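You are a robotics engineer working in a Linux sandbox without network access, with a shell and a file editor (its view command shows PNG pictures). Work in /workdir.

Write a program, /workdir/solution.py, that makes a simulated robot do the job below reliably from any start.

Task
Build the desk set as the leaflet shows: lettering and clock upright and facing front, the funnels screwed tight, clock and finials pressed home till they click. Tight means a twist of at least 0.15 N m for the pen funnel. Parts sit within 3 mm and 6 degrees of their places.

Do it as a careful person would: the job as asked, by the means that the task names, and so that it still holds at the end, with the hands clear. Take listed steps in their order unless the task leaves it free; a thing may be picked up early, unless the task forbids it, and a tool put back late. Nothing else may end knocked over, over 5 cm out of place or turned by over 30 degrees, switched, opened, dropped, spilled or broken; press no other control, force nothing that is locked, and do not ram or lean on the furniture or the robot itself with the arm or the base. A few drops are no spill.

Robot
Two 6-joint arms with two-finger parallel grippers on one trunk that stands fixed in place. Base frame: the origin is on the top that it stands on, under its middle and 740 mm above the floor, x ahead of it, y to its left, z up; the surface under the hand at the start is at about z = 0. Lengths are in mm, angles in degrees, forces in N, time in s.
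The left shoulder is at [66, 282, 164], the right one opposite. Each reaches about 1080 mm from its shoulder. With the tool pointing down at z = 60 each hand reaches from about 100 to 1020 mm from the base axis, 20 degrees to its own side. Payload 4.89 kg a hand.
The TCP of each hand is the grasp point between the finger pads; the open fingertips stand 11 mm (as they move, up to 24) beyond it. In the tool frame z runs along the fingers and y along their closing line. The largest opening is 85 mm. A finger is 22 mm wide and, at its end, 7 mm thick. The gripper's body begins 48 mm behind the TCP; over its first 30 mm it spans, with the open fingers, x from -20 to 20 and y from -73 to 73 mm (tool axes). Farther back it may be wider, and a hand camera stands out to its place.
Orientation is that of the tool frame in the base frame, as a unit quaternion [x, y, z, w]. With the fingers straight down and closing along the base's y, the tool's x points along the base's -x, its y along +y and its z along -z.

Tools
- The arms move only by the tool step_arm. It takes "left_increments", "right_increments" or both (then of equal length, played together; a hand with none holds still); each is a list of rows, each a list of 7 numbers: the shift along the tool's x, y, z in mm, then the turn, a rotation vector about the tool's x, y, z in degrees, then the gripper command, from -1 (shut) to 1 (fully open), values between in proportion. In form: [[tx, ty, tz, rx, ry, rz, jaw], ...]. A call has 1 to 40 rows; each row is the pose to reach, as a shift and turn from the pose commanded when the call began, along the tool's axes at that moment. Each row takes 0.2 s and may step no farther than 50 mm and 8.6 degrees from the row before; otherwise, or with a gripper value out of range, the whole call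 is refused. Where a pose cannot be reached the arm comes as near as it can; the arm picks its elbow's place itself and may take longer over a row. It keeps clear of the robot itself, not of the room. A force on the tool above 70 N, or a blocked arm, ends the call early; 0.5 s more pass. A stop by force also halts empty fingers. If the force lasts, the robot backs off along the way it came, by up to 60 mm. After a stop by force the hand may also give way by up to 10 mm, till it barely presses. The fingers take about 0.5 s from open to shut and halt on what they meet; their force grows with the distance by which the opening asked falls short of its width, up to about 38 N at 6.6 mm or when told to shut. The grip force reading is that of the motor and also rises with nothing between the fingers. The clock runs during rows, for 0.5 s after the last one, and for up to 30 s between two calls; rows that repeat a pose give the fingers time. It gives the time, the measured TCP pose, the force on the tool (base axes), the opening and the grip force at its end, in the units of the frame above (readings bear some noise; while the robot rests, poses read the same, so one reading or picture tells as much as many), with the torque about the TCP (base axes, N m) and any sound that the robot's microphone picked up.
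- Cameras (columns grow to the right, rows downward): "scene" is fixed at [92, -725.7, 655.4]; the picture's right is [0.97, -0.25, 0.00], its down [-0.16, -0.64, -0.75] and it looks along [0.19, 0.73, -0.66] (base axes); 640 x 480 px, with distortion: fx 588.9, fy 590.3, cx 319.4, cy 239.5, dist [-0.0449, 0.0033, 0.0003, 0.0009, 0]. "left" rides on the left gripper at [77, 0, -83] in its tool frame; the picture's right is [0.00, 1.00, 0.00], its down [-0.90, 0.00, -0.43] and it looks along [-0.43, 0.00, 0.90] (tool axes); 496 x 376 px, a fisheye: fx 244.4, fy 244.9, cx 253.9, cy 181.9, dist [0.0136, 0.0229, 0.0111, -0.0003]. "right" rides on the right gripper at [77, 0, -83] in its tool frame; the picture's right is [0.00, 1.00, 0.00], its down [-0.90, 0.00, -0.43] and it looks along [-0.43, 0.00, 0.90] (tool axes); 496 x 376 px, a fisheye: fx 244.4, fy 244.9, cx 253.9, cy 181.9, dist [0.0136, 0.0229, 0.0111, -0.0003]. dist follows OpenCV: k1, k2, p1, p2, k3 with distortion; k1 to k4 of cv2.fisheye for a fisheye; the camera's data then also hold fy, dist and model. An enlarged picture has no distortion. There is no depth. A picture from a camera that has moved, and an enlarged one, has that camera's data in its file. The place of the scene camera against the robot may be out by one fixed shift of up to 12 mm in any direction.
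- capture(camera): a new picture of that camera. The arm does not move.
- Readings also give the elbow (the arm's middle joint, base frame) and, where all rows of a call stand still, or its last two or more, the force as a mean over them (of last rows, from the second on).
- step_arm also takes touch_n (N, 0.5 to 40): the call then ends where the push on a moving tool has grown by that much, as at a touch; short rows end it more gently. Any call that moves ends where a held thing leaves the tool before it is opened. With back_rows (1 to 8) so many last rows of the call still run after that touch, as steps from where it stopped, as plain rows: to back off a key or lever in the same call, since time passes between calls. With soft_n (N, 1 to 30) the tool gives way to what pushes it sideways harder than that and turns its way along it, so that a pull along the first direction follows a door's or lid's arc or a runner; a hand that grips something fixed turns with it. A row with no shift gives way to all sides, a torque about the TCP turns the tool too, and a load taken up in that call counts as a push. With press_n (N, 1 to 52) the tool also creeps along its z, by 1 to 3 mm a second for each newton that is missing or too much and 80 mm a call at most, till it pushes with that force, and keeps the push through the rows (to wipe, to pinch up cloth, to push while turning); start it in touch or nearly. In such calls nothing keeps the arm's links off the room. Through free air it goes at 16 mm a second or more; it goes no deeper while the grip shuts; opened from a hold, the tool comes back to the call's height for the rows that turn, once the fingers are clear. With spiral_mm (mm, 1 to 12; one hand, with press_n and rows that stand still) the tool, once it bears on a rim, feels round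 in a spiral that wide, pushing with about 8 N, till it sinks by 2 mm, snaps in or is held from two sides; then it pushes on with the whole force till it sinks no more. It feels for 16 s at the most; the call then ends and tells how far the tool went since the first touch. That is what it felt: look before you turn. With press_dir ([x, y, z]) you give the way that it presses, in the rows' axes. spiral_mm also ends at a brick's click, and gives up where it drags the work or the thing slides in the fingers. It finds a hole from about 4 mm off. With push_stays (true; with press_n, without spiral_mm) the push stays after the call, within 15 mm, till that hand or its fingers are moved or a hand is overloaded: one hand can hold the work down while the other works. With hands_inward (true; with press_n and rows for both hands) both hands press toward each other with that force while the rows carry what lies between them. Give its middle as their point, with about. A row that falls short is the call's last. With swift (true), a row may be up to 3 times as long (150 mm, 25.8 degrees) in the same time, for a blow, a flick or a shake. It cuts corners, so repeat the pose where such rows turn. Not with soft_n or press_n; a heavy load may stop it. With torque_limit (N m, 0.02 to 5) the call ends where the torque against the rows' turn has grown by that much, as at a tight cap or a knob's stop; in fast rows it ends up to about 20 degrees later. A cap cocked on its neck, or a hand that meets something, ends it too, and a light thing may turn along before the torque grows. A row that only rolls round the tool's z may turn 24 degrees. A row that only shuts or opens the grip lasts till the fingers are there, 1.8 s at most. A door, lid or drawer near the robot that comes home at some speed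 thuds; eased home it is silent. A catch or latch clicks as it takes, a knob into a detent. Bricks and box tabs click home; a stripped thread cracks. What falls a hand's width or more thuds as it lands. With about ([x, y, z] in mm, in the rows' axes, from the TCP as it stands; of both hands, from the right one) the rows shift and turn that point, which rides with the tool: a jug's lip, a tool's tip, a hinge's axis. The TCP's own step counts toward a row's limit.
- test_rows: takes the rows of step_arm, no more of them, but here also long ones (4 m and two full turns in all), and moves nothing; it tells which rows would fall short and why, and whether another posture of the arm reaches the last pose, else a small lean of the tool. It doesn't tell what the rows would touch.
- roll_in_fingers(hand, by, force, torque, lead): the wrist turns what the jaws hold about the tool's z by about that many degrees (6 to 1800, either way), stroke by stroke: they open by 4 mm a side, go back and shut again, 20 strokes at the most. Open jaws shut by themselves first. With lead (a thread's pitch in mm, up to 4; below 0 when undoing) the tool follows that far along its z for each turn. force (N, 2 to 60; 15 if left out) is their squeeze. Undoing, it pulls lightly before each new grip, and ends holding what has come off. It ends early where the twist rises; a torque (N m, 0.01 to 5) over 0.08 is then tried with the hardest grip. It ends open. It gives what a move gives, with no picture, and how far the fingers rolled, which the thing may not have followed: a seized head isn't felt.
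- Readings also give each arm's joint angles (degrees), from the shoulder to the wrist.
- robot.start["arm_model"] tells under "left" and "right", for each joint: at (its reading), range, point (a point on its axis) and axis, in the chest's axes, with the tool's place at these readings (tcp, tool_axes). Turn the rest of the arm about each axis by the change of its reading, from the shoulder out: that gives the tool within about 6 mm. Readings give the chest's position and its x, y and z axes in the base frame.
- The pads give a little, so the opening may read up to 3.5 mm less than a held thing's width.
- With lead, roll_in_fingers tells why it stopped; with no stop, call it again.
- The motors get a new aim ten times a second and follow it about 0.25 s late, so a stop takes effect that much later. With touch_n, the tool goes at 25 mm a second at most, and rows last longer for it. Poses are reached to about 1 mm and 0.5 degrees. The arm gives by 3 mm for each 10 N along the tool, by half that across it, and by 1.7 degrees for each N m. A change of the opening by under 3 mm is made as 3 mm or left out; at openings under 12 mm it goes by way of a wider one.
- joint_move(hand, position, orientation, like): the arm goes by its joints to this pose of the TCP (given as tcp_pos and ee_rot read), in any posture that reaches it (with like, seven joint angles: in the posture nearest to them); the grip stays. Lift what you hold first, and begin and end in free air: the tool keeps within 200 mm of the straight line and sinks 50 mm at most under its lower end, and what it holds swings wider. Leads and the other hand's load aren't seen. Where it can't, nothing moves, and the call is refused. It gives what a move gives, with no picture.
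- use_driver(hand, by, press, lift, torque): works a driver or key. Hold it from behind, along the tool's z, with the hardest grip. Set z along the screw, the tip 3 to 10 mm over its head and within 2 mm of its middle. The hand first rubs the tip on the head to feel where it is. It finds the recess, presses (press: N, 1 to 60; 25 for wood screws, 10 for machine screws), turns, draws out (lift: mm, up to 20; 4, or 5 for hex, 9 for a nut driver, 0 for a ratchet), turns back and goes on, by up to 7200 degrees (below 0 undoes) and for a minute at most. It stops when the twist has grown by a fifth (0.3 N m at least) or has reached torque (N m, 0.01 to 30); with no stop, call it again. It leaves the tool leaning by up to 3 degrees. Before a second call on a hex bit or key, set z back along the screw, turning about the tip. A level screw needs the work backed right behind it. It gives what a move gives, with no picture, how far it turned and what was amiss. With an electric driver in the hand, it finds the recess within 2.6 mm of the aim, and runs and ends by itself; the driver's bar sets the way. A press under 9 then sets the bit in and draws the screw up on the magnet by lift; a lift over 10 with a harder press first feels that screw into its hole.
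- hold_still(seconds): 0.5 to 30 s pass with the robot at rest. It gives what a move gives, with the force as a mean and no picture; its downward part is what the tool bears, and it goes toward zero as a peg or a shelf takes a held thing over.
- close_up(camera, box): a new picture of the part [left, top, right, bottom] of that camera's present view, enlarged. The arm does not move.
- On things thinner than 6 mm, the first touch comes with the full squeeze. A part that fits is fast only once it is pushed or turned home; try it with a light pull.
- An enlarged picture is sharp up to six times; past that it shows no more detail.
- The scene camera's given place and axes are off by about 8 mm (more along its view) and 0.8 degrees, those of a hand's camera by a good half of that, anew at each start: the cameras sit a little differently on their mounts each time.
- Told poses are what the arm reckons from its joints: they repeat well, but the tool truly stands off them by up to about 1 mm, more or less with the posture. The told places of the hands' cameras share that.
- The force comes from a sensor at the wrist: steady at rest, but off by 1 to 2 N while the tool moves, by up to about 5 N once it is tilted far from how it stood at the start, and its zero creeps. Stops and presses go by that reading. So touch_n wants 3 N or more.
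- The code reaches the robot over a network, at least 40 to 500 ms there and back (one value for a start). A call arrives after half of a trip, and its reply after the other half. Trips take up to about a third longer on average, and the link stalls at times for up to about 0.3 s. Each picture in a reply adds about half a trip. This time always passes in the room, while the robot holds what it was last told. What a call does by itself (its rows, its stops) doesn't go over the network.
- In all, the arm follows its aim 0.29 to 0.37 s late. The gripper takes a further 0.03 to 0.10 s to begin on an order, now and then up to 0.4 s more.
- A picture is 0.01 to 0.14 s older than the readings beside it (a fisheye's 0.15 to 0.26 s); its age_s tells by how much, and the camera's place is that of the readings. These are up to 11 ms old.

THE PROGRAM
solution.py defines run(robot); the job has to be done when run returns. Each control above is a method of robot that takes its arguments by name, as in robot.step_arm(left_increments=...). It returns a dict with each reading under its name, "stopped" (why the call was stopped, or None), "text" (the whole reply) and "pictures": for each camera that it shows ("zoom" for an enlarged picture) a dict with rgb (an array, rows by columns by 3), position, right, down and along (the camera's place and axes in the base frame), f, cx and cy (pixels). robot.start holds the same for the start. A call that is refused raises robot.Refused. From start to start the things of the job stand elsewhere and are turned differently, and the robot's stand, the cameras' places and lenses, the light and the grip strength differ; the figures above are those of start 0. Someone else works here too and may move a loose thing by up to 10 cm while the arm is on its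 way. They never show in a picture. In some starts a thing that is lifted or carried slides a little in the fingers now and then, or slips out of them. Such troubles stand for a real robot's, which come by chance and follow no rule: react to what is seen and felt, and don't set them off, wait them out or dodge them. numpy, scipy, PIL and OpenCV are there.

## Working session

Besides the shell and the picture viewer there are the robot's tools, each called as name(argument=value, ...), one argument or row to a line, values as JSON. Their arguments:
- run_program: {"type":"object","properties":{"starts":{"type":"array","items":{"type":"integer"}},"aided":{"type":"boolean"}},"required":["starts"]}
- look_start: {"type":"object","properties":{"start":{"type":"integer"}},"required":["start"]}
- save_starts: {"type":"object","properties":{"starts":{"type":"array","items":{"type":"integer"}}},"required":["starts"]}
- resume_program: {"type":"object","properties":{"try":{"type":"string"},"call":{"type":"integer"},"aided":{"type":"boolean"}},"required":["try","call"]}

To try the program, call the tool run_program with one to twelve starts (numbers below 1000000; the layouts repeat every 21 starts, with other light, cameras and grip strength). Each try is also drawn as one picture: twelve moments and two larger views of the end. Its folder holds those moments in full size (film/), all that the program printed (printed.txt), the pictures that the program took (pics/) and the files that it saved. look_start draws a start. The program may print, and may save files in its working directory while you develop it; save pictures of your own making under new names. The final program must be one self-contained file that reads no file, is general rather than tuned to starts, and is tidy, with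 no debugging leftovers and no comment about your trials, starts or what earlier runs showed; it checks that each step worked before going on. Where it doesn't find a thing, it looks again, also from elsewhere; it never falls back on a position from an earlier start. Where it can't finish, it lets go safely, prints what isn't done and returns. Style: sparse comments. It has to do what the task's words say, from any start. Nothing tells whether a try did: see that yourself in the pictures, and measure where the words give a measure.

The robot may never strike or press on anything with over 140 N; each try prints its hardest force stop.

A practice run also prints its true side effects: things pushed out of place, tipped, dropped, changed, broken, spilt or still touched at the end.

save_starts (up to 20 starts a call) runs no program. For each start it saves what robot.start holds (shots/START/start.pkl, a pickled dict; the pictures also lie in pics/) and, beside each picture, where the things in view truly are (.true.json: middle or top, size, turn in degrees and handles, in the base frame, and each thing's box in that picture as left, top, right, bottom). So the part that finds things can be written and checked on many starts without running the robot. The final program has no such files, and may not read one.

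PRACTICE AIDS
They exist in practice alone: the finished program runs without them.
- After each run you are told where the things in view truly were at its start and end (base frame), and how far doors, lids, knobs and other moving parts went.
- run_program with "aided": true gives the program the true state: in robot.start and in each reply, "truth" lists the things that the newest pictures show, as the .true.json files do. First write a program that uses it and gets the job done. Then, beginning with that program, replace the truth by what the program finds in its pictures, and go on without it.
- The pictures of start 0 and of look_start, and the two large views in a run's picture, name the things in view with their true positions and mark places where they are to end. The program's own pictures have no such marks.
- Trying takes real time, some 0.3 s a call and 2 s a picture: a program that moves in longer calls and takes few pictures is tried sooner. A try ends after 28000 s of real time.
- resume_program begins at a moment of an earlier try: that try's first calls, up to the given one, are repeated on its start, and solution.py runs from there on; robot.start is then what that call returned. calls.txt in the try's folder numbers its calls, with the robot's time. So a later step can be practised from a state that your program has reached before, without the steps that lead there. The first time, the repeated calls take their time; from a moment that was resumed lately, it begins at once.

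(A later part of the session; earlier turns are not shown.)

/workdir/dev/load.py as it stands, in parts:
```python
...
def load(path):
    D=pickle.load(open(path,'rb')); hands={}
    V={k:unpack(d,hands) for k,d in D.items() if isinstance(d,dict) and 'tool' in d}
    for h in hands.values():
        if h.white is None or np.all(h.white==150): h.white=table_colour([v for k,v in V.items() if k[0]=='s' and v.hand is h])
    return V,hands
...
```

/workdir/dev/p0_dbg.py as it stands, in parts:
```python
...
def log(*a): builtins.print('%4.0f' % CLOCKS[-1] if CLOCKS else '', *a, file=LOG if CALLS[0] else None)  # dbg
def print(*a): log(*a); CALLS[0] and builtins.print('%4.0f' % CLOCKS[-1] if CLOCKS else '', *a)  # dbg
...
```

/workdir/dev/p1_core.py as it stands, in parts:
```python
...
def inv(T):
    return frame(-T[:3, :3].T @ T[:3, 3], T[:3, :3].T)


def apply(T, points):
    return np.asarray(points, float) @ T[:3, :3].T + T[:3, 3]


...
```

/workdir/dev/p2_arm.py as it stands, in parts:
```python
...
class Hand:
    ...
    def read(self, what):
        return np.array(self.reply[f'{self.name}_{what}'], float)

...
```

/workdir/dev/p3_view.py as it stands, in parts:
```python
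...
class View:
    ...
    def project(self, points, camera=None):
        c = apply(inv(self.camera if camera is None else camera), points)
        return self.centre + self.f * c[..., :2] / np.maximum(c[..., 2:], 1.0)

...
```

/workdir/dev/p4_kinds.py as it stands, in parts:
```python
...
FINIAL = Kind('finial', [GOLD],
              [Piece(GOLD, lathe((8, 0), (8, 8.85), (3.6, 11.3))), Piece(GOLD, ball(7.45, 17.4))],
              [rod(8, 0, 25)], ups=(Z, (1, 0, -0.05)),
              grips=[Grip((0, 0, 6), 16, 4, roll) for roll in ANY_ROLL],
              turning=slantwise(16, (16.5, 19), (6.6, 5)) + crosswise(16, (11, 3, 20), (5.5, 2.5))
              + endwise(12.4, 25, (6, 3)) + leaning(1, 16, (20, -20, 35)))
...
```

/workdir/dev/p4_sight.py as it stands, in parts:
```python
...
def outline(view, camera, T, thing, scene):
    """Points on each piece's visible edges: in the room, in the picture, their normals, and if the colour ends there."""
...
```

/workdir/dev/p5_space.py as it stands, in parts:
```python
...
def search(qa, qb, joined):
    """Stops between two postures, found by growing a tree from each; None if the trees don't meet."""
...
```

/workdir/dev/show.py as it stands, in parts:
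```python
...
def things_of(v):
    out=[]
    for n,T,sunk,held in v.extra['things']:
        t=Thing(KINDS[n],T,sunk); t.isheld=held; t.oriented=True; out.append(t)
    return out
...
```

```bash
cd /workdir && awk '/ckpt .* finial/{p=1} p' runs/039_start15/log.txt | cut -c1-170 | head -60; ./py dev/show.py 039_start15 | tr ',' '\n' | grep "finial" | tr '\n' ' '
```

```text
 494 ckpt 255 finial
 508   examined finial left [0.99] [1.57 0.01 0.71]
 508   at [ 200.07 -151.29   24.43] axis [-0. -0.  1.] yaw 2.4 share 0.98 True
 508 finial left cost 5 tilt 0 to place
 518   pre-grasp [-0.46 -0.03 -0.73  0.04 -0.06 -0.5 ] share 0.99
 522   feel None left -0.40 off [-0.23 -0.35  0.39 -0.41 -0.21  0.31] F [ 0.8  0.5 -0.3] snap
 524   width 16.0 38.1 F [1.4 0.  0.2]
 526 ckpt 269 held finial
 528   base [-0.33 -1.46 -0.63  0.01 -0.01 -0.37] share 1.00
 528   host [-0.01 -0.19  0.03 -0.51  0.17 -0.36] share 0.88
 530   load [  3.83   0.11  -6.64  -0.53 -12.8    0.2 ] shares [0.63 0.71 0.72] 16.0
 530 Trying again: the finial slid in the fingers.
 532 ckpt 274 finial
 532 ckpt 274 held finial
 536   base [ 0.45 -0.    0.02  0.   -0.   -0.  ] share 0.80
 536   host [ 0.04  0.13  0.04 -0.13 -0.82 -1.46] share 0.78
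 538   load [ 0.1   0.03 -0.16 -0.02  0.01 -0.  ] shares [0.7  0.58] 16.0
 538   base [ 0.11  0.2  -0.21  0.   -0.01 -0.07] share 0.81
 538   host [-0.01  0.07 -0.12  0.06 -0.01 -0.83] share 0.69
 540   above [-0.36  0.75 -0.12 -0.16 -0.1  -0.15]
 541   above [-0.57 -0.26 -1.8   0.27 -0.1  -0.2 ]
 544   slid None False short 8.33 [ 0.62  0.11 -8.4   0.17 -0.04 -0.21] F [ 0.8  0.7 12.7] 
 546   slid None False short 8.33 [ 0.57 -0.02 -8.41  0.17 -0.04 -0.21] F [ 0.9  1.  12.5] 
 563     reply the left tool went since the first touch [2.1, 0.3, 0.4]
 563   slid None True short 8.73 [ 0.15  2.03 -8.93  0.25 -0.21 -0.68] F [-0.9  1.1  7.7] 
 565 Trying again: the finial does not go in.
 566 ckpt 286 finial
 576 Trying again: the finial had to be put down.
 609   base [-0.32 -0.76 -0.18 -0.   -0.   -0.13] share 0.57
 609   verify cased clock [ 0.04  0.19 -1.33 -0.16 -0.07 -0.74] share 0.75 cover 0.6
 609   verify pillar [-0.06 -0.04 -0.79  0.02  0.1  -0.8 ] share 0.95 cover 0.67
 609   verify pillar [-0.23  0.12 -0.69 -0.    0.03  0.27] share 0.95 cover 0.64
 612   base [-0.27  0.68 -0.68 -0.01  0.    0.01] share 0.94
 612   verify sign [ 0.14  0.33 -0.63 -0.23 -0.3  -0.32] share 0.74 cover 0.52
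 612 found [('base', 159, 33, 19), ('rack', 260, 238, 18), ('pen', 343, 263, 80), ('pen', 339, 210, 81), ('board', 269, -178, 6), ("neighbour's work", 264, -428, 18), ('l
 612 ckpt 322 finial
 653   examined finial left [0.99] [ 0.2   0.06 -0.41]
 653   at [307.94  52.67  12.21] axis [0. 0. 1.] yaw -0.2 share 0.99 True
 653 finial left cost 3 tilt 0 to place
 656   pre-grasp [ 0.14 -0.32 -0.25 -0.08  0.07 -1.65] share 0.99
 660   feel None left -0.45 off [-0.13  0.5   0.45 -0.04  0.19  0.05] F [ 0.7 -0.2 -0.8] 
 661   width 15.6 38.0 F [ 0.5  0.2 -1. ]
 663 ckpt 335 held finial
 665   base [ 0.23 -0.45 -0.38  0.01 -0.   -0.01] share 1.00
 665   host [ 0.    0.02  0.04 -0.01 -0.52 -0.01] share 0.71
 667   load [  3.59   0.16  -6.26  -0.16 -12.33   0.26] shares [0.68 0.67 0.76] 15.6
 667 Trying again: the finial slid in the fingers.
 669 ckpt 340 finial
 669 ckpt 340 held finial
 674   base [-0.   -0.02  0.51  0.    0.    0.11] share 0.86
 674   host [ 0.01  0.04  0.05 -0.03 -0.51 -1.62] share 0.72
 676   load [ 0.13  0.01 -0.13 -0.02  0.01 -0.  ] shares [0.71 0.66] 15.6
 676   base [ 0.19  0.08 -0.17  0.   -0.01 -0.17] share 0.82
 676   host [ 0.08  0.06 -0.14  0.23  0.13 -0.49] share 0.69
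 678   above [ 0.02  0.47 -0.92 -0.03 -0.17  0.14]
 679   above [-0.23  0.63 -1.6   0.06 -0.23  0.15]
 682   slid None False short 8.41 [ 1.02  0.19 -8.39 -0.24  0.13  0.02] F [ 0.5  0.9 12.7] 
 684   slid None False short 8.31 [ 1.05  0.32 -8.28 -0.24  0.13  0.02] F [ 0.3  0.9 13.1] 
 701     reply the left tool went since the first touch [2.0, -1.0, 0.6]
 701   slid None True short 8.71 [-0.72  1.8  -9.08 -0.32  0.54  0.75] F [-0.9  1.2  5.6] 
 '061 finial'  '062 finial'  '063 finial pre'  '064 finial seat'  '065 finial seat'  '066 finial near'  '089 finial'  '090 finial'  '091 finial pre'  '092 finial seat'  '093 finial seat'  '094 finial near'  '117 finial'  '118 finial'  '119 finial pre'  '120 finial seat'  '121 finial seat'  '122 finial near'] 
```

```bash
cd /workdir && awk '/held sign/{p=1} p' runs/039_start9/log.txt | cut -c1-170 | grep -v " base " | head -70; ./py dev/show.py 039_start9 | tr ',' '\n' | grep -E "finial|sign" | tr '\n' ' '
```

```text
 475 ckpt 229 held sign
 477   host [ 0.07 -0.07 -0.    0.06  0.27 -0.5 ] share 0.82
 477   host [ 0.18 -0.08 -0.    0.02  0.29  0.09] share 0.78
 479   load [ 0.98  0.27  0.    0.   -0.01  0.  ] shares [0.91 0.83] 1.9
 479   host [ 0.11 -0.06  0.01  0.09  0.18 -0.59] share 0.50
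 479   host [ 0.05 -0.23 -0.06 -0.06  0.02  0.29] share 0.71
 486   feel stopped in row 22 (right hand): the force on the tool changed by as much as was asked; the commanded pose now lies on the row's line, as far along as the tool
 487   gauge -0.18964272100077295
 491   load [ 0.03 -0.01 -0.    0.    0.01 -0.  ] shares [0.93 0.85] 1.9
 491   host [ 0.2  -0.2   0.   -0.07 -0.   -0.6 ] share 0.50
 491   host [-0.06 -0.48 -0.12 -0.28  0.1   0.42] share 0.71
 491   corner 1 0 [41.52  0.22  2.04]
 494   dip None [41.22  0.34 -3.36] [-0.6  0.1  0.7] [-0.06 -0.1  -0.02]
 497   host [ 0.14  0.07 -0.    0.12  0.03 -0.54] share 0.50
 497   host [-0.06 -0.42 -0.11 -0.39  0.09  0.35] share 0.74
 497   corner -1 0 [-42.18  -0.36   1.59]
 500   host [ 0.14  0.04 -0.    0.13  0.03 -0.56] share 0.52
 500   host [-0.09 -0.38 -0.18 -0.2  -0.06  0.31] share 0.72
 500   corner -1 0 [-41.16   0.23   2.29]
 503   dip None [-41.86   0.19  -3.23] [-0.6  0.6 -0.1] [-0.09 -0.07  0.  ]
 508   down [ 0.04  0.42 -0.08  0.01  0.09 -0.07] [-0.2  0.5  0.3]
 519   verify sign [-0.02  0.25 -1.5   0.37  0.77  0.6 ] share 0.67 cover 0.44
 519 ckpt 255 finial
 532   examined finial left [0.99] [0.65 1.31 0.61]
 532   at [ 209.61 -163.24   24.24] axis [ 0. -0.  1.] yaw -4.1 share 0.99 True
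 532 finial left cost 5 tilt 0 to place
 537   pre-grasp [-0.07  0.05 -0.04 -0.01  0.03 -0.04] share 0.99
 541   feel None left 0.10 off [ 0.04 -0.52 -0.11  0.09 -0.32 -0.06] F [ 0.1 -0.1  1. ] snap
 542   width 15.7 31.7 F [0.3 0.3 0.9]
 545 ckpt 267 held finial
 548   host [-0.01 -0.    0.05  0.19 -0.38 -0.2 ] share 0.90
 550   load [  3.43   0.44  -5.79   0.37 -11.26  -0.2 ] shares [0.6  0.68 0.77] 15.7
 550 Trying again: the finial slid in the fingers.
 552 ckpt 272 finial
 552 ckpt 272 held finial
 556   host [-0.03  0.03  0.02  0.37 -0.59  0.65] share 0.85
 558   load [ 0.05 -0.03 -0.18  0.01  0.01  0.  ] shares [0.66 0.58] 15.7
 558   host [ 0.01  0.14 -0.12  0.34  0.11  0.3 ] share 0.71
 560   above [-0.08 -0.03 -0.41  0.36 -0.21 -0.21]
 561   above [-0.04  0.07 -0.61 -0.43  0.17  0.2 ]
 564   slid None False short 6.89 [ 1.69 -0.55 -6.7  -0.27  0.49  0.22] F [-0.8 -0.3 11.9] 
 566   slid None False short 6.79 [ 2.05 -0.33 -6.52 -0.19  0.58  0.14] F [-0.3 -0.9 11.8] 
 583     reply the left tool went since the first touch [2.6, 0.2, 0.6]
 583   slid None True short 7.59 [ 2.06 -2.84 -7.35 -0.36  0.16  1.27] F [-1.2 -0.4  7.9] 
 585 Trying again: the finial does not go in.
 586 ckpt 284 finial
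 596 Trying again: the finial had to be put down.
 626   verify cased clock [-0.06  0.05 -1.26 -0.25 -0.21 -0.13] share 0.69 cover 0.77
 626   verify pillar [-0.12 -0.01 -0.68  0.07  0.24  0.16] share 0.96 cover 0.66
 626   verify pillar [-0.13  0.19 -0.71  0.38  0.35 -0.29] share 0.95 cover 0.66
 628   verify sign [  0.46   1.33  -9.84 -16.02   0.6    0.61] share 0.92 cover 0.4
 641 found [('base', 294, 11, 18), ('rack', 273, 243, 18), ('pen', 340, 287, 81), ('pen', 355, 235, 81), ('board', 271, -207, 6), ("neighbour's work", 316, -428, 18), ('l
 641 ckpt 323 finial
 688   examined finial right [0.99] [-0.52 -0.87  1.59]
 688   at [129.75  95.32  12.6 ] axis [ 0. -0.  1.] yaw 2.9 share 0.99 True
 688 finial right cost 4 tilt 0 to place
 698   pre-grasp [-0.21 -0.17 -0.31 -0.05  0.09  1.17] share 0.99
 703   feel None left 0.02 off [ 0.08  0.38 -0.03 -0.   -0.11  0.11] F [-0.4  0.6  0.6] 
 704   width 15.7 32.2 F [-0.4  0.6  0.5]
 706 ckpt 338 held finial
 709   host [ 0.06 -0.04  0.02  0.6   0.51  0.32] share 0.86
 711   load [  0.39   0.2   -8.35   0.27 -70.44  -0.09] shares [0.57 0.59 0.59] 15.7
 711 Trying again: the finial slid in the fingers.
 713 ckpt 343 finial
 713 ckpt 343 held finial
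 718   host [-0.11 -0.11 -0.05  0.48 -0.16  0.23] share 0.71
 720   load [-0.04 -0.   -0.1   0.01 -0.01  0.02] shares [0.7  0.58] 15.7
 720   host [-0.14 -0.   -0.03  0.42  0.01  0.05] share 0.66
 723   above [-0.54 -0.18  0.32 -0.01  0.16  0.04]
 724   above [ 0.66 -0.37  0.12 -0.01  0.16  0.04]
 '052 sign'  '053 sign'  '054 sign pre'  '055 sign seat'  '056 sign near'  '057 sign corner'  '058 sign corner'  '059 sign corner'  '060 sign done'  '061 finial'  '062 finial'  '063 finial pre'  '064 finial seat'  '065 finial seat'  '066 finial near'  '088 sign done'  '089 finial'  '090 finial'  '091 finial pre'  '092 finial seat'  '093 finial seat'  '094 finial near'  '118 sign done'  '119 finial'  '120 finial'  '121 finial pre'  '122 finial seat'  '123 finial near'  '124 finial seat'] 
```

```bash
cd /workdir && cat > /tmp/t7.py <<'E'
from show import *
ims=[]
def crop(v,t,T,s=4,r=46):
    im=np.ascontiguousarray(np.uint8(np.clip(v.balanced*170,0,255)))
    im=cv2.resize(im,None,fx=s,fy=s,interpolation=cv2.INTER_CUBIC)
    for piece,P,at,n,_ in outline(v,v.camera,T,t,(np.zeros((496,496),np.uint8),)*2):
        for a in at: cv2.circle(im,np.int32(((a+.5)*s-.5)*8).tolist(),10,(255,0,0),-1,cv2.LINE_AA,3)
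    return im
for run,k in (('039_start15',66),('039_start9',66),('039_start9',94)):
  V,H=load(f'runs/{run}/x.pkl'); ks=list(V)
  v=V[ks[k]]; t=[t for t in things_of(v) if t.isheld][0]
  T0=v.tool@inv(FINIAL.grips[0].tool)
  for T in (T0,t.T):
    im=crop(v,t,T,2); c=(v.project(apply(T0,FINIAL.middle))*2).astype(int)
    ims.append(np.pad(im,((250,250),(250,250),(0,0)))[c[1]:c[1]+500,c[0]:c[0]+500])
cv2.imwrite('/tmp/o.png',np.vstack([np.hstack(ims[0::2]),np.hstack(ims[1::2])])[...,::-1])
E
./py /tmp/t7.py
```

```text
(no output)
```

View /tmp/o.png

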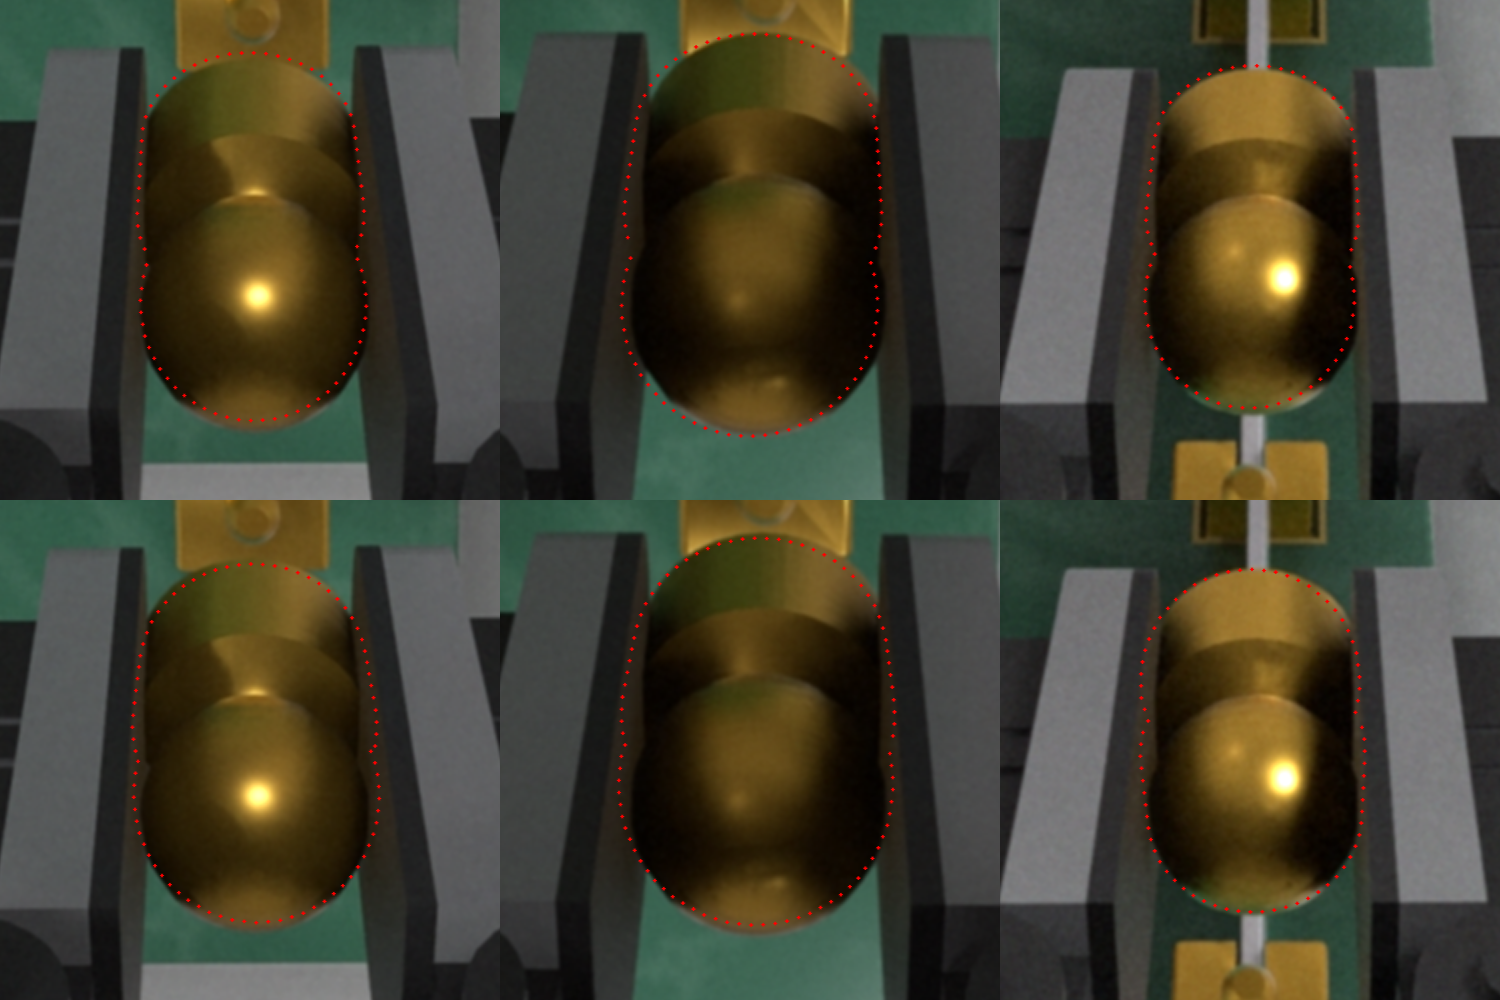

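```bash
cd /workdir && cat > /tmp/t8.py <<'E'
import glob,re,os
for d in sorted(glob.glob('runs/02[6-9]*')+glob.glob('runs/03*')):
    f=d+'/log.txt' if os.path.exists(d+'/log.txt') else d+'/printed.txt'
    L=open(f).read().split('\n'); last=''
    for i,l in enumerate(L):
        if ' cost ' in l: last=l[5:60]
        m=re.search(r' load \[([^\]]*)\]',l)
        if m:
            v=[float(x) for x in m[1].split()]
            if (v[0]**2+v[2]**2)**.5>2.2 or abs(v[4])>2.5: print(d[5:],l[:105].replace('  ',' '),'|',last[:34],'|',L[i+1][19:50] if 'Trying' in L[i+1] else '')
        if 'slipped' in l: print(d[5:],l,'|',last[:34])
E
python3 /tmp/t8.py
```

```text
027_start0  398  load [ 0.21 0.13 -0.17 -0.2 -2.81 -0. ] share 0.78 15.7 | finial left cost 5 tilt 0 to place | 
027_start0  434  load [ 0.29 0.16 -0.61 0.13 -5.76 0.05] share 0.80 15.9 | finial left cost 6 tilt 0 to place | 
027_start1 Trying again: the clock case slipped. | clock case right cost 57 tilt 55 t
027_start1  216  load [0.84 0.41 2.77 0.39 2.32 0.17] share 0.90 56.0 | clock case left cost 57 tilt 55 to | 
027_start1  465  load [ 0.18 0.32 -2.34 -0.39 -2.64 0.74] share 0.83 2.0 | sign right cost 6 tilt 0 to place | 
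027_start1  525  load [ 0.29 0.67 0.42 -0.55 -2.9 -0.05] share 0.72 15.6 | finial left cost 6 tilt 0 to place | 
027_start1  586  load [ 0.05 0.8 -0.61 -0.03 2.91 -0.08] share 0.69 15.2 | finial left cost 57 tilt 45 to [ 1 | 
027_start1  614  load [ 0.34 0.88 -0.35 -0.23 -4.29 0.04] share 0.68 15.2 | finial left cost 4 tilt 0 to place | 
028_start14  417  load [ 0.54 0.08 -0.3 -0.6 -6.42 -0.04] share 0.65 15.5 | finial left cost 8 tilt 0 to place | 
028_start14  528  load [ 0.52 0.2  0.29 0.43 -4.92 0.01] share 0.70 15.9 | finial left cost 5 tilt 0 to place | 
028_start2 Trying again: the clock case slipped. | clock case left cost 58 tilt 45 to
028_start2  591  load [ 0.42 -0.15 -1.  -0.7 -6.5 -0.17] share 0.76 15.8 | finial left cost 7 tilt 0 to place | 
028_start2  676  load [ 0.18 -0.39 -1.71 0.82 -4.29 0.16] share 0.68 15.5 | finial right cost 5 tilt 0 to plac | 
028_start8  557  load [ 0.39 0.38 0.71 0.09 -2.82 -0.02] share 0.72 16.0 | finial left cost 6 tilt 0 to place | 
028_start8  596  load [-0.44 0.41 -0.29 -0.19 -4.15 -0.4 ] share 0.78 14.4 | finial left cost 71 tilt 55 to [ 3 | 
029_start11  416  load [-0.15 0.27 -3.77 -0.45 -0.15 0.36] share 0.86 2.0 | sign right cost 7 tilt 0 to place | 
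029_start11  476  load [ 0.22 0.37 -1.61 -0.51 -4.75 -0.06] share 0.64 16.0 | finial left cost 6 tilt 0 to place | 
029_start11  521  load [ 0.34 0.65 -1.12 -0.1 -3.61 -0.02] share 0.73 15.2 | finial left cost 6 tilt 0 to place | 
029_start11  828  load [-0.58 0.3  2.9  0.72 5.02 0.6 ] share 0.97 22.8 | funnel left cost 59 tilt 45 to [ 3 | unnel slid in the fingers.
029_start4  130  load [-0.83 0.11 15.05 0.07 12.74 -0. ] share 0.25 56.2 | clock case right cost 57 tilt 55 t | lock case is not held as it sho
029_start4  262  load [ 0.16 0.11 3.9  0.04 -0.01 0.03] share 0.86 44.3 | clock right cost 25 tilt 35 to pla | 
029_start4  420  load [ 0.01 0.01 0.19 -0.01 2.75 -0.02] share 0.98 2.2 | sign right cost 6 tilt 0 to place | 
029_start4  434  load [ 0.24 0.03 3.54 -0.01 2.01 0.04] share 0.97 2.2 | sign right cost 6 tilt 0 to place | ign slid in the fingers.
029_start4  508  load [ 0.26 0.66 0.94 0.77 -2.63 0.04] share 0.71 15.8 | finial left cost 6 tilt 0 to place | 
029_start4  540  load [ 0.3  0.6  0.19 0.04 -3.14 -0.01] share 0.61 15.5 | finial left cost 6 tilt 0 to place | 
029_start4  572  load [ 0.58 -0.16 3.29 -0.05 1.97 0.03] share 0.64 15.1 | finial left cost 6 tilt 0 to place | 
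029_start4  593  load [ 0.33 -0.03 -5.21 -2.62 -18.48 -0.93] share 0.49 15.1 | finial left cost 6 tilt 0 to place | inial slid in the fingers.
029_start4  600  load [ 0.87 0.28 0.35 2.96 -4.91 1.45] share 0.52 15.1 | finial left cost 6 tilt 0 to place | 
029_start5  518  load [ 0.2 -0.19 -1.31 1.18 -3.6  0.12] share 0.83 15.6 | finial left cost 16 tilt 0 to plac | 
029_start5  680  load [ 0.22 -0.2 -0.84 0.38 -3.72 0.02] share 0.83 16.0 | finial right cost 8 tilt 0 to plac | 
029_start6 Trying again: the clock case slipped. | clock case left cost 56 tilt 45 to
029_start7  199  load [ 0.31 0.18 2.68 -0.12 0.01 0.24] share 0.84 56.0 | clock case right cost 4 tilt 0 to  | 
029_start7  611  load [ 0.23 0.36 0.17 0.84 -2.54 -0. ] share 0.63 15.7 | finial left cost 6 tilt 0 to place | 
031_start12  465  load [ 0.22 -0.08 -2.42 0.02 -1.68 0.1 ] share 0.92 2.0 | sign right cost 6 tilt 0 to place | 
031_start12  507  load [ 0.25 0.03 2.61 0.17 -4.4 -0.01] share 0.82 2.0 | sign right cost 6 tilt 0 to place | ign slid in the fingers.
031_start4  129  load [-2.21 0.17 1.45 0.03 -0.6  0.2 ] share 0.98 56.2 | clock case right cost 57 tilt 55 t | 
031_start4  167  load [ 0.48 0.18 7.03 -0.09 0.24 0.03] share 0.87 56.2 | clock case right cost 5 tilt 0 to  | lock case slid in the fingers.
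031_start7 Trying again: the finial slipped. | finial left cost 58 tilt 55 to [ 3
031_start7  848  load [ 0.24 0.21 -0.05 0.02 3.68 0.3 ] share 0.91 56.0 | clock case right cost 107 tilt 145 | 
032_start12  464  load [ 2.33 -0.38 -8.13 -0.39 -1.59 0.58] share 0.91 2.0 |  | 
034_start13  242  load [ -0.63  0.43 -2.26  2.39 -26.06 -0.37] shares [0.14 0.74 0.75] 44.9 | clock right cost 13 tilt 57 to pla | the clock slid in the fingers.
034_start13  256  load [ -0.38  0.04 -1.92  1.04 -31.56 -0.61] shares [ 0.08 -0.01 0.52] 44.9 | clock right cost 13 tilt 57 to pla | the clock slid in the fingers.
034_start16  138  load [ 1.3 -0.25 6.27 0.03 -1.01 -0.07] shares [0.17 0.11 0.75] 56.2 | clock case left cost 77 tilt 70 to | the clock case slid in the fing
034_start17  722  load [ 0.49 0.33 0.  0.24 -4.48 0.01] shares [0.56 0.64] 16.0 | finial left cost 5 tilt 0 to place | 
038_start16  226  load [-6.01 -0.2  1.8  0.07 1.12 -0. ] shares [0.35 0.26 0.82] 56.2 | clock case left cost 76 tilt 70 to | the clock case slid in the fing
038_start24  710  load [-0.23 0.37 1.22 0.34 -2.82 0.22] shares [0.72 0.75] 14.8 | finial left cost 105 tilt 55 to [2 | 
039_start12 1129  load [ -5.65 -0.21 -6.57 -0.61 -56.14  1.05] shares [0.11 0.04 0.55] 22.8 | funnel left cost 42 tilt 55 to [ 4 | the funnel slid in the fingers.
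039_start15  530  load [ 3.83  0.11 -6.64 -0.53 -12.8  0.2 ] shares [0.63 0.71 0.72] 16.0 | finial left cost 5 tilt 0 to place | the finial slid in the fingers.
039_start15  667  load [ 3.59  0.16 -6.26 -0.16 -12.33  0.26] shares [0.68 0.67 0.76] 15.6 | finial left cost 3 tilt 0 to place | the finial slid in the fingers.
039_start15  820  load [ 3.53 0.12 -4.36 -0.26 -8.96 -0.01] shares [0.53 0.49 0.61] 16.0 | finial left cost 3 tilt 0 to place | the finial slid in the fingers.
039_start37  813  load [ 0.82 0.  -0.2  0.28 3.76 -3.2 ] shares [0.54 0.56 0.58] 14.0 | pillar right cost 7 tilt 0 to plac | 
039_start37  938  load [ 0.38 -0.49 -1.15 0.57 -5.32 0.07] shares [0.69 0.79] 16.0 | finial left cost 11 tilt 0 to plac | 
039_start37 1331  load [-0.49 -0.14 2.16 -0.25 4.51 -0.03] shares [0.88 0.9 0.78] 22.8 | funnel left cost 38 tilt 45 to [ 4 | the funnel slid in the fingers.
039_start6  285  load [-0.76 -0.86 4.88 0.06 1.63 -2.06] shares [0.83 0.83 0.82] 44.5 | clock right cost 41 tilt 0 to [130 | the clock slid in the fingers.
039_start6  370  load [ 1.92 -0.48 1.32 -1.32 0.03 1.1 ] shares [0.93 0.84 0.82] 44.9 | clock left cost 10 tilt 50 to plac | 
039_start6  521  load [-0.94 -0.04 8.35 -2.16 6.81 -0.66] shares [0.37 0.37 0.49] 4.8 | pillar right cost 5 tilt 0 to plac | the pillar slid in the fingers.
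039_start7  235  load [ -0.25  0.21  23.42  0.07 -179.79  -0.24] shares [0.34 0.24 0.18] 56.0 | clock case right cost 4 tilt 0 to  | the clock case slid in the fing
039_start9  394  load [ 0.58 0.22 15.98 -1.01 -0.83 -0.24] shares [0.56 0.48 0.63] 14.1 | pillar right cost 5 tilt 0 to plac | the pillar slid in the fingers.
039_start9  550  load [ 3.43  0.44 -5.79  0.37 -11.26 -0.2 ] shares [0.6 0.68 0.77] 15.7 | finial left cost 5 tilt 0 to place | the finial slid in the fingers.
039_start9  711  load [ 0.39  0.2  -8.35  0.27 -70.44 -0.09] shares [0.57 0.59 0.59] 15.7 | finial right cost 4 tilt 0 to plac | the finial slid in the fingers.
039_start9  899  load [ 2.22 -0.01 -4.66 -1.83 -7.59 -0.37] shares [0.57 0.67 0.72] 15.2 | finial left cost 6 tilt 0 to place | the finial slid in the fingers.
```

```bash
cd /workdir && awk '$1>=436 && $1<=560' runs/039_start6/log.txt | cut -c1-150; echo; awk '$1>=1345 && $1<=1440' runs/039_start6/log.txt | cut -c1-150;  ./py dev/show.py 039_start6 | tr ',' '\n' | grep -E "pillar|pen" | tr '\n' ' '; sed -n 1,62p dev/p2_arm.py
```

```text
 436   pre-grasp [-0.29  0.43  0.64  0.41 -0.01  0.1 ] share 0.91
 441   feel None left 0.30 off [-0.36  0.1  -0.3  -0.13 -0.4   0.07] F [0.1 0.2 1.2] snap
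 443   width 14.0 25.9 F [-0.3  1.1  1.4]
 445 ckpt 177 held pillar
 450   base [-0.99 -0.42  0.09 -0.    0.    0.11] share 1.00
 452   load [ 0.29 -0.41  0.1  -0.01  0.01 -0.01] shares [0.42 0.36 0.37] 4.8
 452   base [ 0.07  0.08  0.37 -0.   -0.   -0.12] share 0.91
 455   above [-0.29 -0.02 -2.99  0.23  0.03 -0.2 ]
 457   above [-0.29  0.28 -5.19 -0.25 -0.29  0.21]
 461   slid None False short 19.09 [ -0.52   0.78 -19.09   0.07   0.03   0.29] F [-2.5  0.8 27.7] 
 478     reply the right tool went since the first touch [2.0, 0.5, 0.4]
 478   slid None True short 19.29 [ -0.72  -1.42 -19.29  -0.25   0.35   1.18] F [-3.6 -0.1  7.3] 
 480 Trying again: the pillar does not go in.
 481 ckpt 188 pillar
 481 ckpt 188 held pillar
 483   base [ 0.15 -0.05 -0.05  0.   -0.    0.05] share 1.00
 486   load [ 0.64 -0.21  0.25  0.01 -0.01 -0.01] shares [0.44 0.37 0.42] 4.8
 486   base [ 0.1   0.19  0.26 -0.   -0.   -0.01] share 0.92
 489   above [ 0.28 -0.41 -0.83  0.   -0.06  0.24]
 490   above [-0.22 -0.41 -4.73  0.08 -0.14 -0.25]
 494   slid None False short 18.53 [ -0.05   0.69 -18.53   0.49  -0.06  -0.25] F [ 1.   1.9 21.5] 
 511     reply the right tool went since the first touch [2.2, 0.3, 0.4]
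 511   slid None True short 19.03 [ -0.55  -1.51 -19.03   0.08   0.19   0.72] F [-3.7  0.4  6.9] 
 513 Trying again: the pillar does not go in.
 515 ckpt 199 pillar
 515 ckpt 199 held pillar
 521   load [-0.94 -0.04  8.35 -2.16  6.81 -0.66] shares [0.37 0.37 0.49] 4.8
 521 Trying again: the pillar slid in the fingers.
 524 ckpt 203 pillar
 524 ckpt 203 held pillar
 526   load [ 0.01 -0.06  0.06  0.02 -0.   -0.01] shares [0.62 0.52] 4.8
 530   feel stopped in row 3 (right hand): the force on the tool changed by as much as was asked; the commanded pose now lies on the row's line, as fa
 534 ckpt 209 pillar
 548   examined pillar right [0.97] [-0.85  4.16  0.36]
 548   marks [4.55 0.25 0.08 0.07]
 548   at [129.38 131.15  29.08] axis [-0.  0.  1.] yaw -79.8 share 0.97 True
 548 pillar right cost 4 tilt 0 to place
 551   pre-grasp [ 0.08  0.04  0.13  0.05 -0.13  0.05] share 0.98
 556   feel None left 0.66 off [-0.21  0.06 -0.66  0.32  0.06  0.23] F [-0.2  0.6  1.6] 
 558   width 14.0 26.3 F [-0.4  0.9  1.6]

1350   examined pen left [np.float64(0.79)] [ 0.34  1.08 -0.17]
1350   at [400.17 273.41  80.68] axis [ 0.01 -0.02  1.  ] yaw -72.8 share 0.79 False
1350 pen left cost 6 tilt 0 to place
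1357   pre-grasp [ 0.32 -0.3  -0.44 -0.14  0.24  0.37] share 0.95
1363   feel None left 0.27 off [-0.1  -0.57 -0.28  0.01 -0.27 -0.22] F [ 0.6 -0.5  0.7] 
1365   width 8.8 25.4 F [ 0.8 -0.6  1. ]
1368 ckpt 508 held pen
1372   base [-2.03 -0.28 -0.31  0.    0.   -0.03] share 0.92
1372   host [ 0.18 -0.07 -0.08 -0.09 -0.42 -0.03] share 0.98
1374   load [ 1.06 -0.4   0.49  0.04  0.02  0.  ] shares [0.79 0.73] 8.5
1374   base [ 0.09  1.04 -0.14  0.    0.    0.29] share 0.79
1374   host [ 0.05 -0.04 -0.22  0.5  -0.07 -0.11] share 0.82
1377   above [-0.74 -0.23  0.04  0.08  0.17 -0.03]
1378   above [-0.03  0.1  -0.35  0.08  0.17 -0.03]
1384   slid None False short 11.15 [  0.69   0.75 -11.15   0.08   0.17  -0.03] F [ 0.2 -0.6  1.9] 
1387   slid None False short 3.45 [ 0.17  0.05 -3.45  0.08  0.17 -0.03] F [-0.6 -0.1  9.1] 
1389   slid None False short 3.45 [ 0.34  0.31 -3.45  0.28 -0.09 -0.03] F [ 0.2 -1.  10.8] 
1393 Trying again: the pen does not go in.
1395 ckpt 520 pen
1395 ckpt 520 held pen
1397   base [-0.13 -0.89 -0.2   0.    0.   -0.27] share 0.91
1397   host [ 0.11 -0.05 -0.09 -0.04 -0.24 -0.12] share 0.98
1400   load [ 0.64 -0.07  0.08 -0.13  0.09 -0.  ] shares [0.79 0.73] 8.5
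1400   base [ 0.23  0.96 -0.12  0.   -0.    0.27] share 0.80
1400   host [-0.11 -0.16 -0.22  0.29  0.1  -0.17] share 0.84
1403   above [ 0.35  0.39  0.01  0.03  0.02 -0.04]
1404   above [ 0.53 -0.48 -0.09 -0.08  0.03 -0.04]
1410   slid None False short 9.39 [-0.29 -0.48 -9.39 -0.14  0.5  -0.04] F [ 0.5 -0.9  1.5] 
1413   slid None False short 3.79 [-0.02 -0.24 -3.79  0.08  0.36 -0.04] F [ 0.4 -0.4 10.8] 
1415   slid None False short 3.69 [ 0.09 -0.58 -3.69  0.06  0.24 -0.04] F [ 1.2  0.  10.9] 
1419 Trying again: the pen does not go in.
1421 ckpt 532 pen
1437 Trying again: the pen had to be put down.
 '039 pillar'  '040 pillar'  '041 pillar pre'  '042 pillar seat'  '043 pillar near'  '044 pillar seat'  '045 pillar near'  '046 pillar lay'  '047 pillar'  '048 pillar'  '049 pillar pre'  '050 pillar seat'  '051 pillar near'  '052 pillar done'  '053 pillar'  '054 pillar'  '055 pillar pre'  '056 pillar seat'  '057 pillar near'  '058 pillar done'  '109 pen'  '110 pen'  '111 pen pre'  '112 pen seat'  '113 pen near'  '114 pen done'  '115 pen'  '116 pen'  '117 pen pre'  '118 pen seat'  '119 pen near'  '120 pen seat'  '121 pen near'  '141 pillar done'  '142 pillar done'  '143 pillar done'  '144 pillar done'  '156 pen done'  '157 pen'  '158 pen'  '159 pen pre'  '160 pen seat'  '161 pen near'  '162 pen done'  '164 pillar done'  '165 pillar done'  '166 pillar done'  '167 pillar done'  '179 pen done'  '180 pen done'] 

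# ---------------------------------------------------------------- arm model

OPEN, EMPTY = 85.0, 0.8
JOINT_RANGE = np.array([[-165, 165], [-90, 107], [12, 161], [-61, 268], [12, 165], [-172, 172]], float)
LENS = frame((76.7, 0, -82.9), np.c_[[0, 1, 0], [-0.9027, 0, -0.4302], [-0.4302, 0, 0.9027]])
LENS[:3, :3] = Rotation.from_matrix(LENS[:3, :3]).as_matrix()


def tip(width):
    """How far the fingertips stand beyond the TCP at this opening."""
    return np.sqrt(57.15 ** 2 - (width / 2 - 5.7) ** 2) - 32.7


def beads(a, b, radius, n):
    return np.c_[np.linspace(a, b, n), np.full(n, radius)]


def finger_beads(width):
    """Spheres that fill both fingers and their links, in the tool frame."""
    y, t = width / 2, tip(width)
    knuckle = np.array([0, y + 22.5 + 31 * (1 - width / OPEN) * (1 - 0.1 * width / OPEN) - 4, t - 95 + 6 * (1 - width / OPEN)])
    side = [beads((x, y + 3.6, t - 3.6), (x, y + 3.6, t - 35), 3.6, 8) for x in (-7.4, 0, 7.4)]
    side += [beads((x, y + 0.6, t - 0.6), (x, y + 4.4, t - 0.6), 0.6, 2) for x in (-10.5, 10.5)]
    side += [beads((0, y + 5.5, t - 12), (0, y + 6, t - 36), 5.5, 5)]
    for x in (-7, 7):
        side += [beads((x, y + 8, t - 45), (x, y + 25, t - 50), 7.5, 3),
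                 beads((x, y + 25, t - 50), knuckle + (x, 0, 0), 7.5, 6),
                 beads((x * 1.8, y + 6, t - 47), (x * 1.8, 13, -77), 7, 6)]
    side = np.vstack(side)
    return np.vstack([side, side * [1, -1, 1, 1]])


PALM = np.vstack([beads((0, 0, -66), (0, 0, -66), 20, 1), beads((0, -26, -84), (0, 26, -84), 22, 4),
                  beads((0, 0, -118), (0, 0, -150), 43, 3), beads((-41, 0, -90), (-41, 0, -108), 20, 2),
                  beads((82, -3, -96), (82, 3, -96), 22, 2), beads((45, 0, -118), (66, 0, -108), 13, 3)])


def link_beads():
    """Spheres round the arm as weights on its foot, elbow, wrist and four axes, with their radii."""
    foot, elbow, wrist, up, n, a, z = np.eye(7)
    w = wrist + 134 * n
    upper = [beads(foot - 160 * up, foot - 160 * up, 77, 1), beads(foot - 110 * up, foot + 10 * up, 62, 4),
             beads(foot + 50 * n, foot + 155 * n, 63, 4), beads(foot + 138 * n, elbow + 138 * n, 53, 12)]
    fore = [beads(elbow + 150 * n, elbow + 10 * n, 62, 4), beads(elbow + 7 * n, wrist + 7 * n, 44, 12)]
    hand = [beads(wrist - 10 * n, w, 45, 5), beads(w - 25 * a, w + 100 * a, 45, 5),
            beads(w + 100 * a - 25 * z, w + 100 * a + 90 * z, 44, 5)]
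    return np.vstack(upper + fore + hand)


LINKS = link_beads()
UPPER, FORE, WRIST = slice(0, 21), slice(21, 37), slice(37, 52)


def dot(a, b):
    return np.sum(a * b, axis=-1, keepdims=True)


def level_axes(q1):
    return (np.concatenate(v, -1) for v in ([np.cos(q1), np.sin(q1), 0 * q1], [-np.sin(q1), np.cos(q1), 0 * q1]))
```

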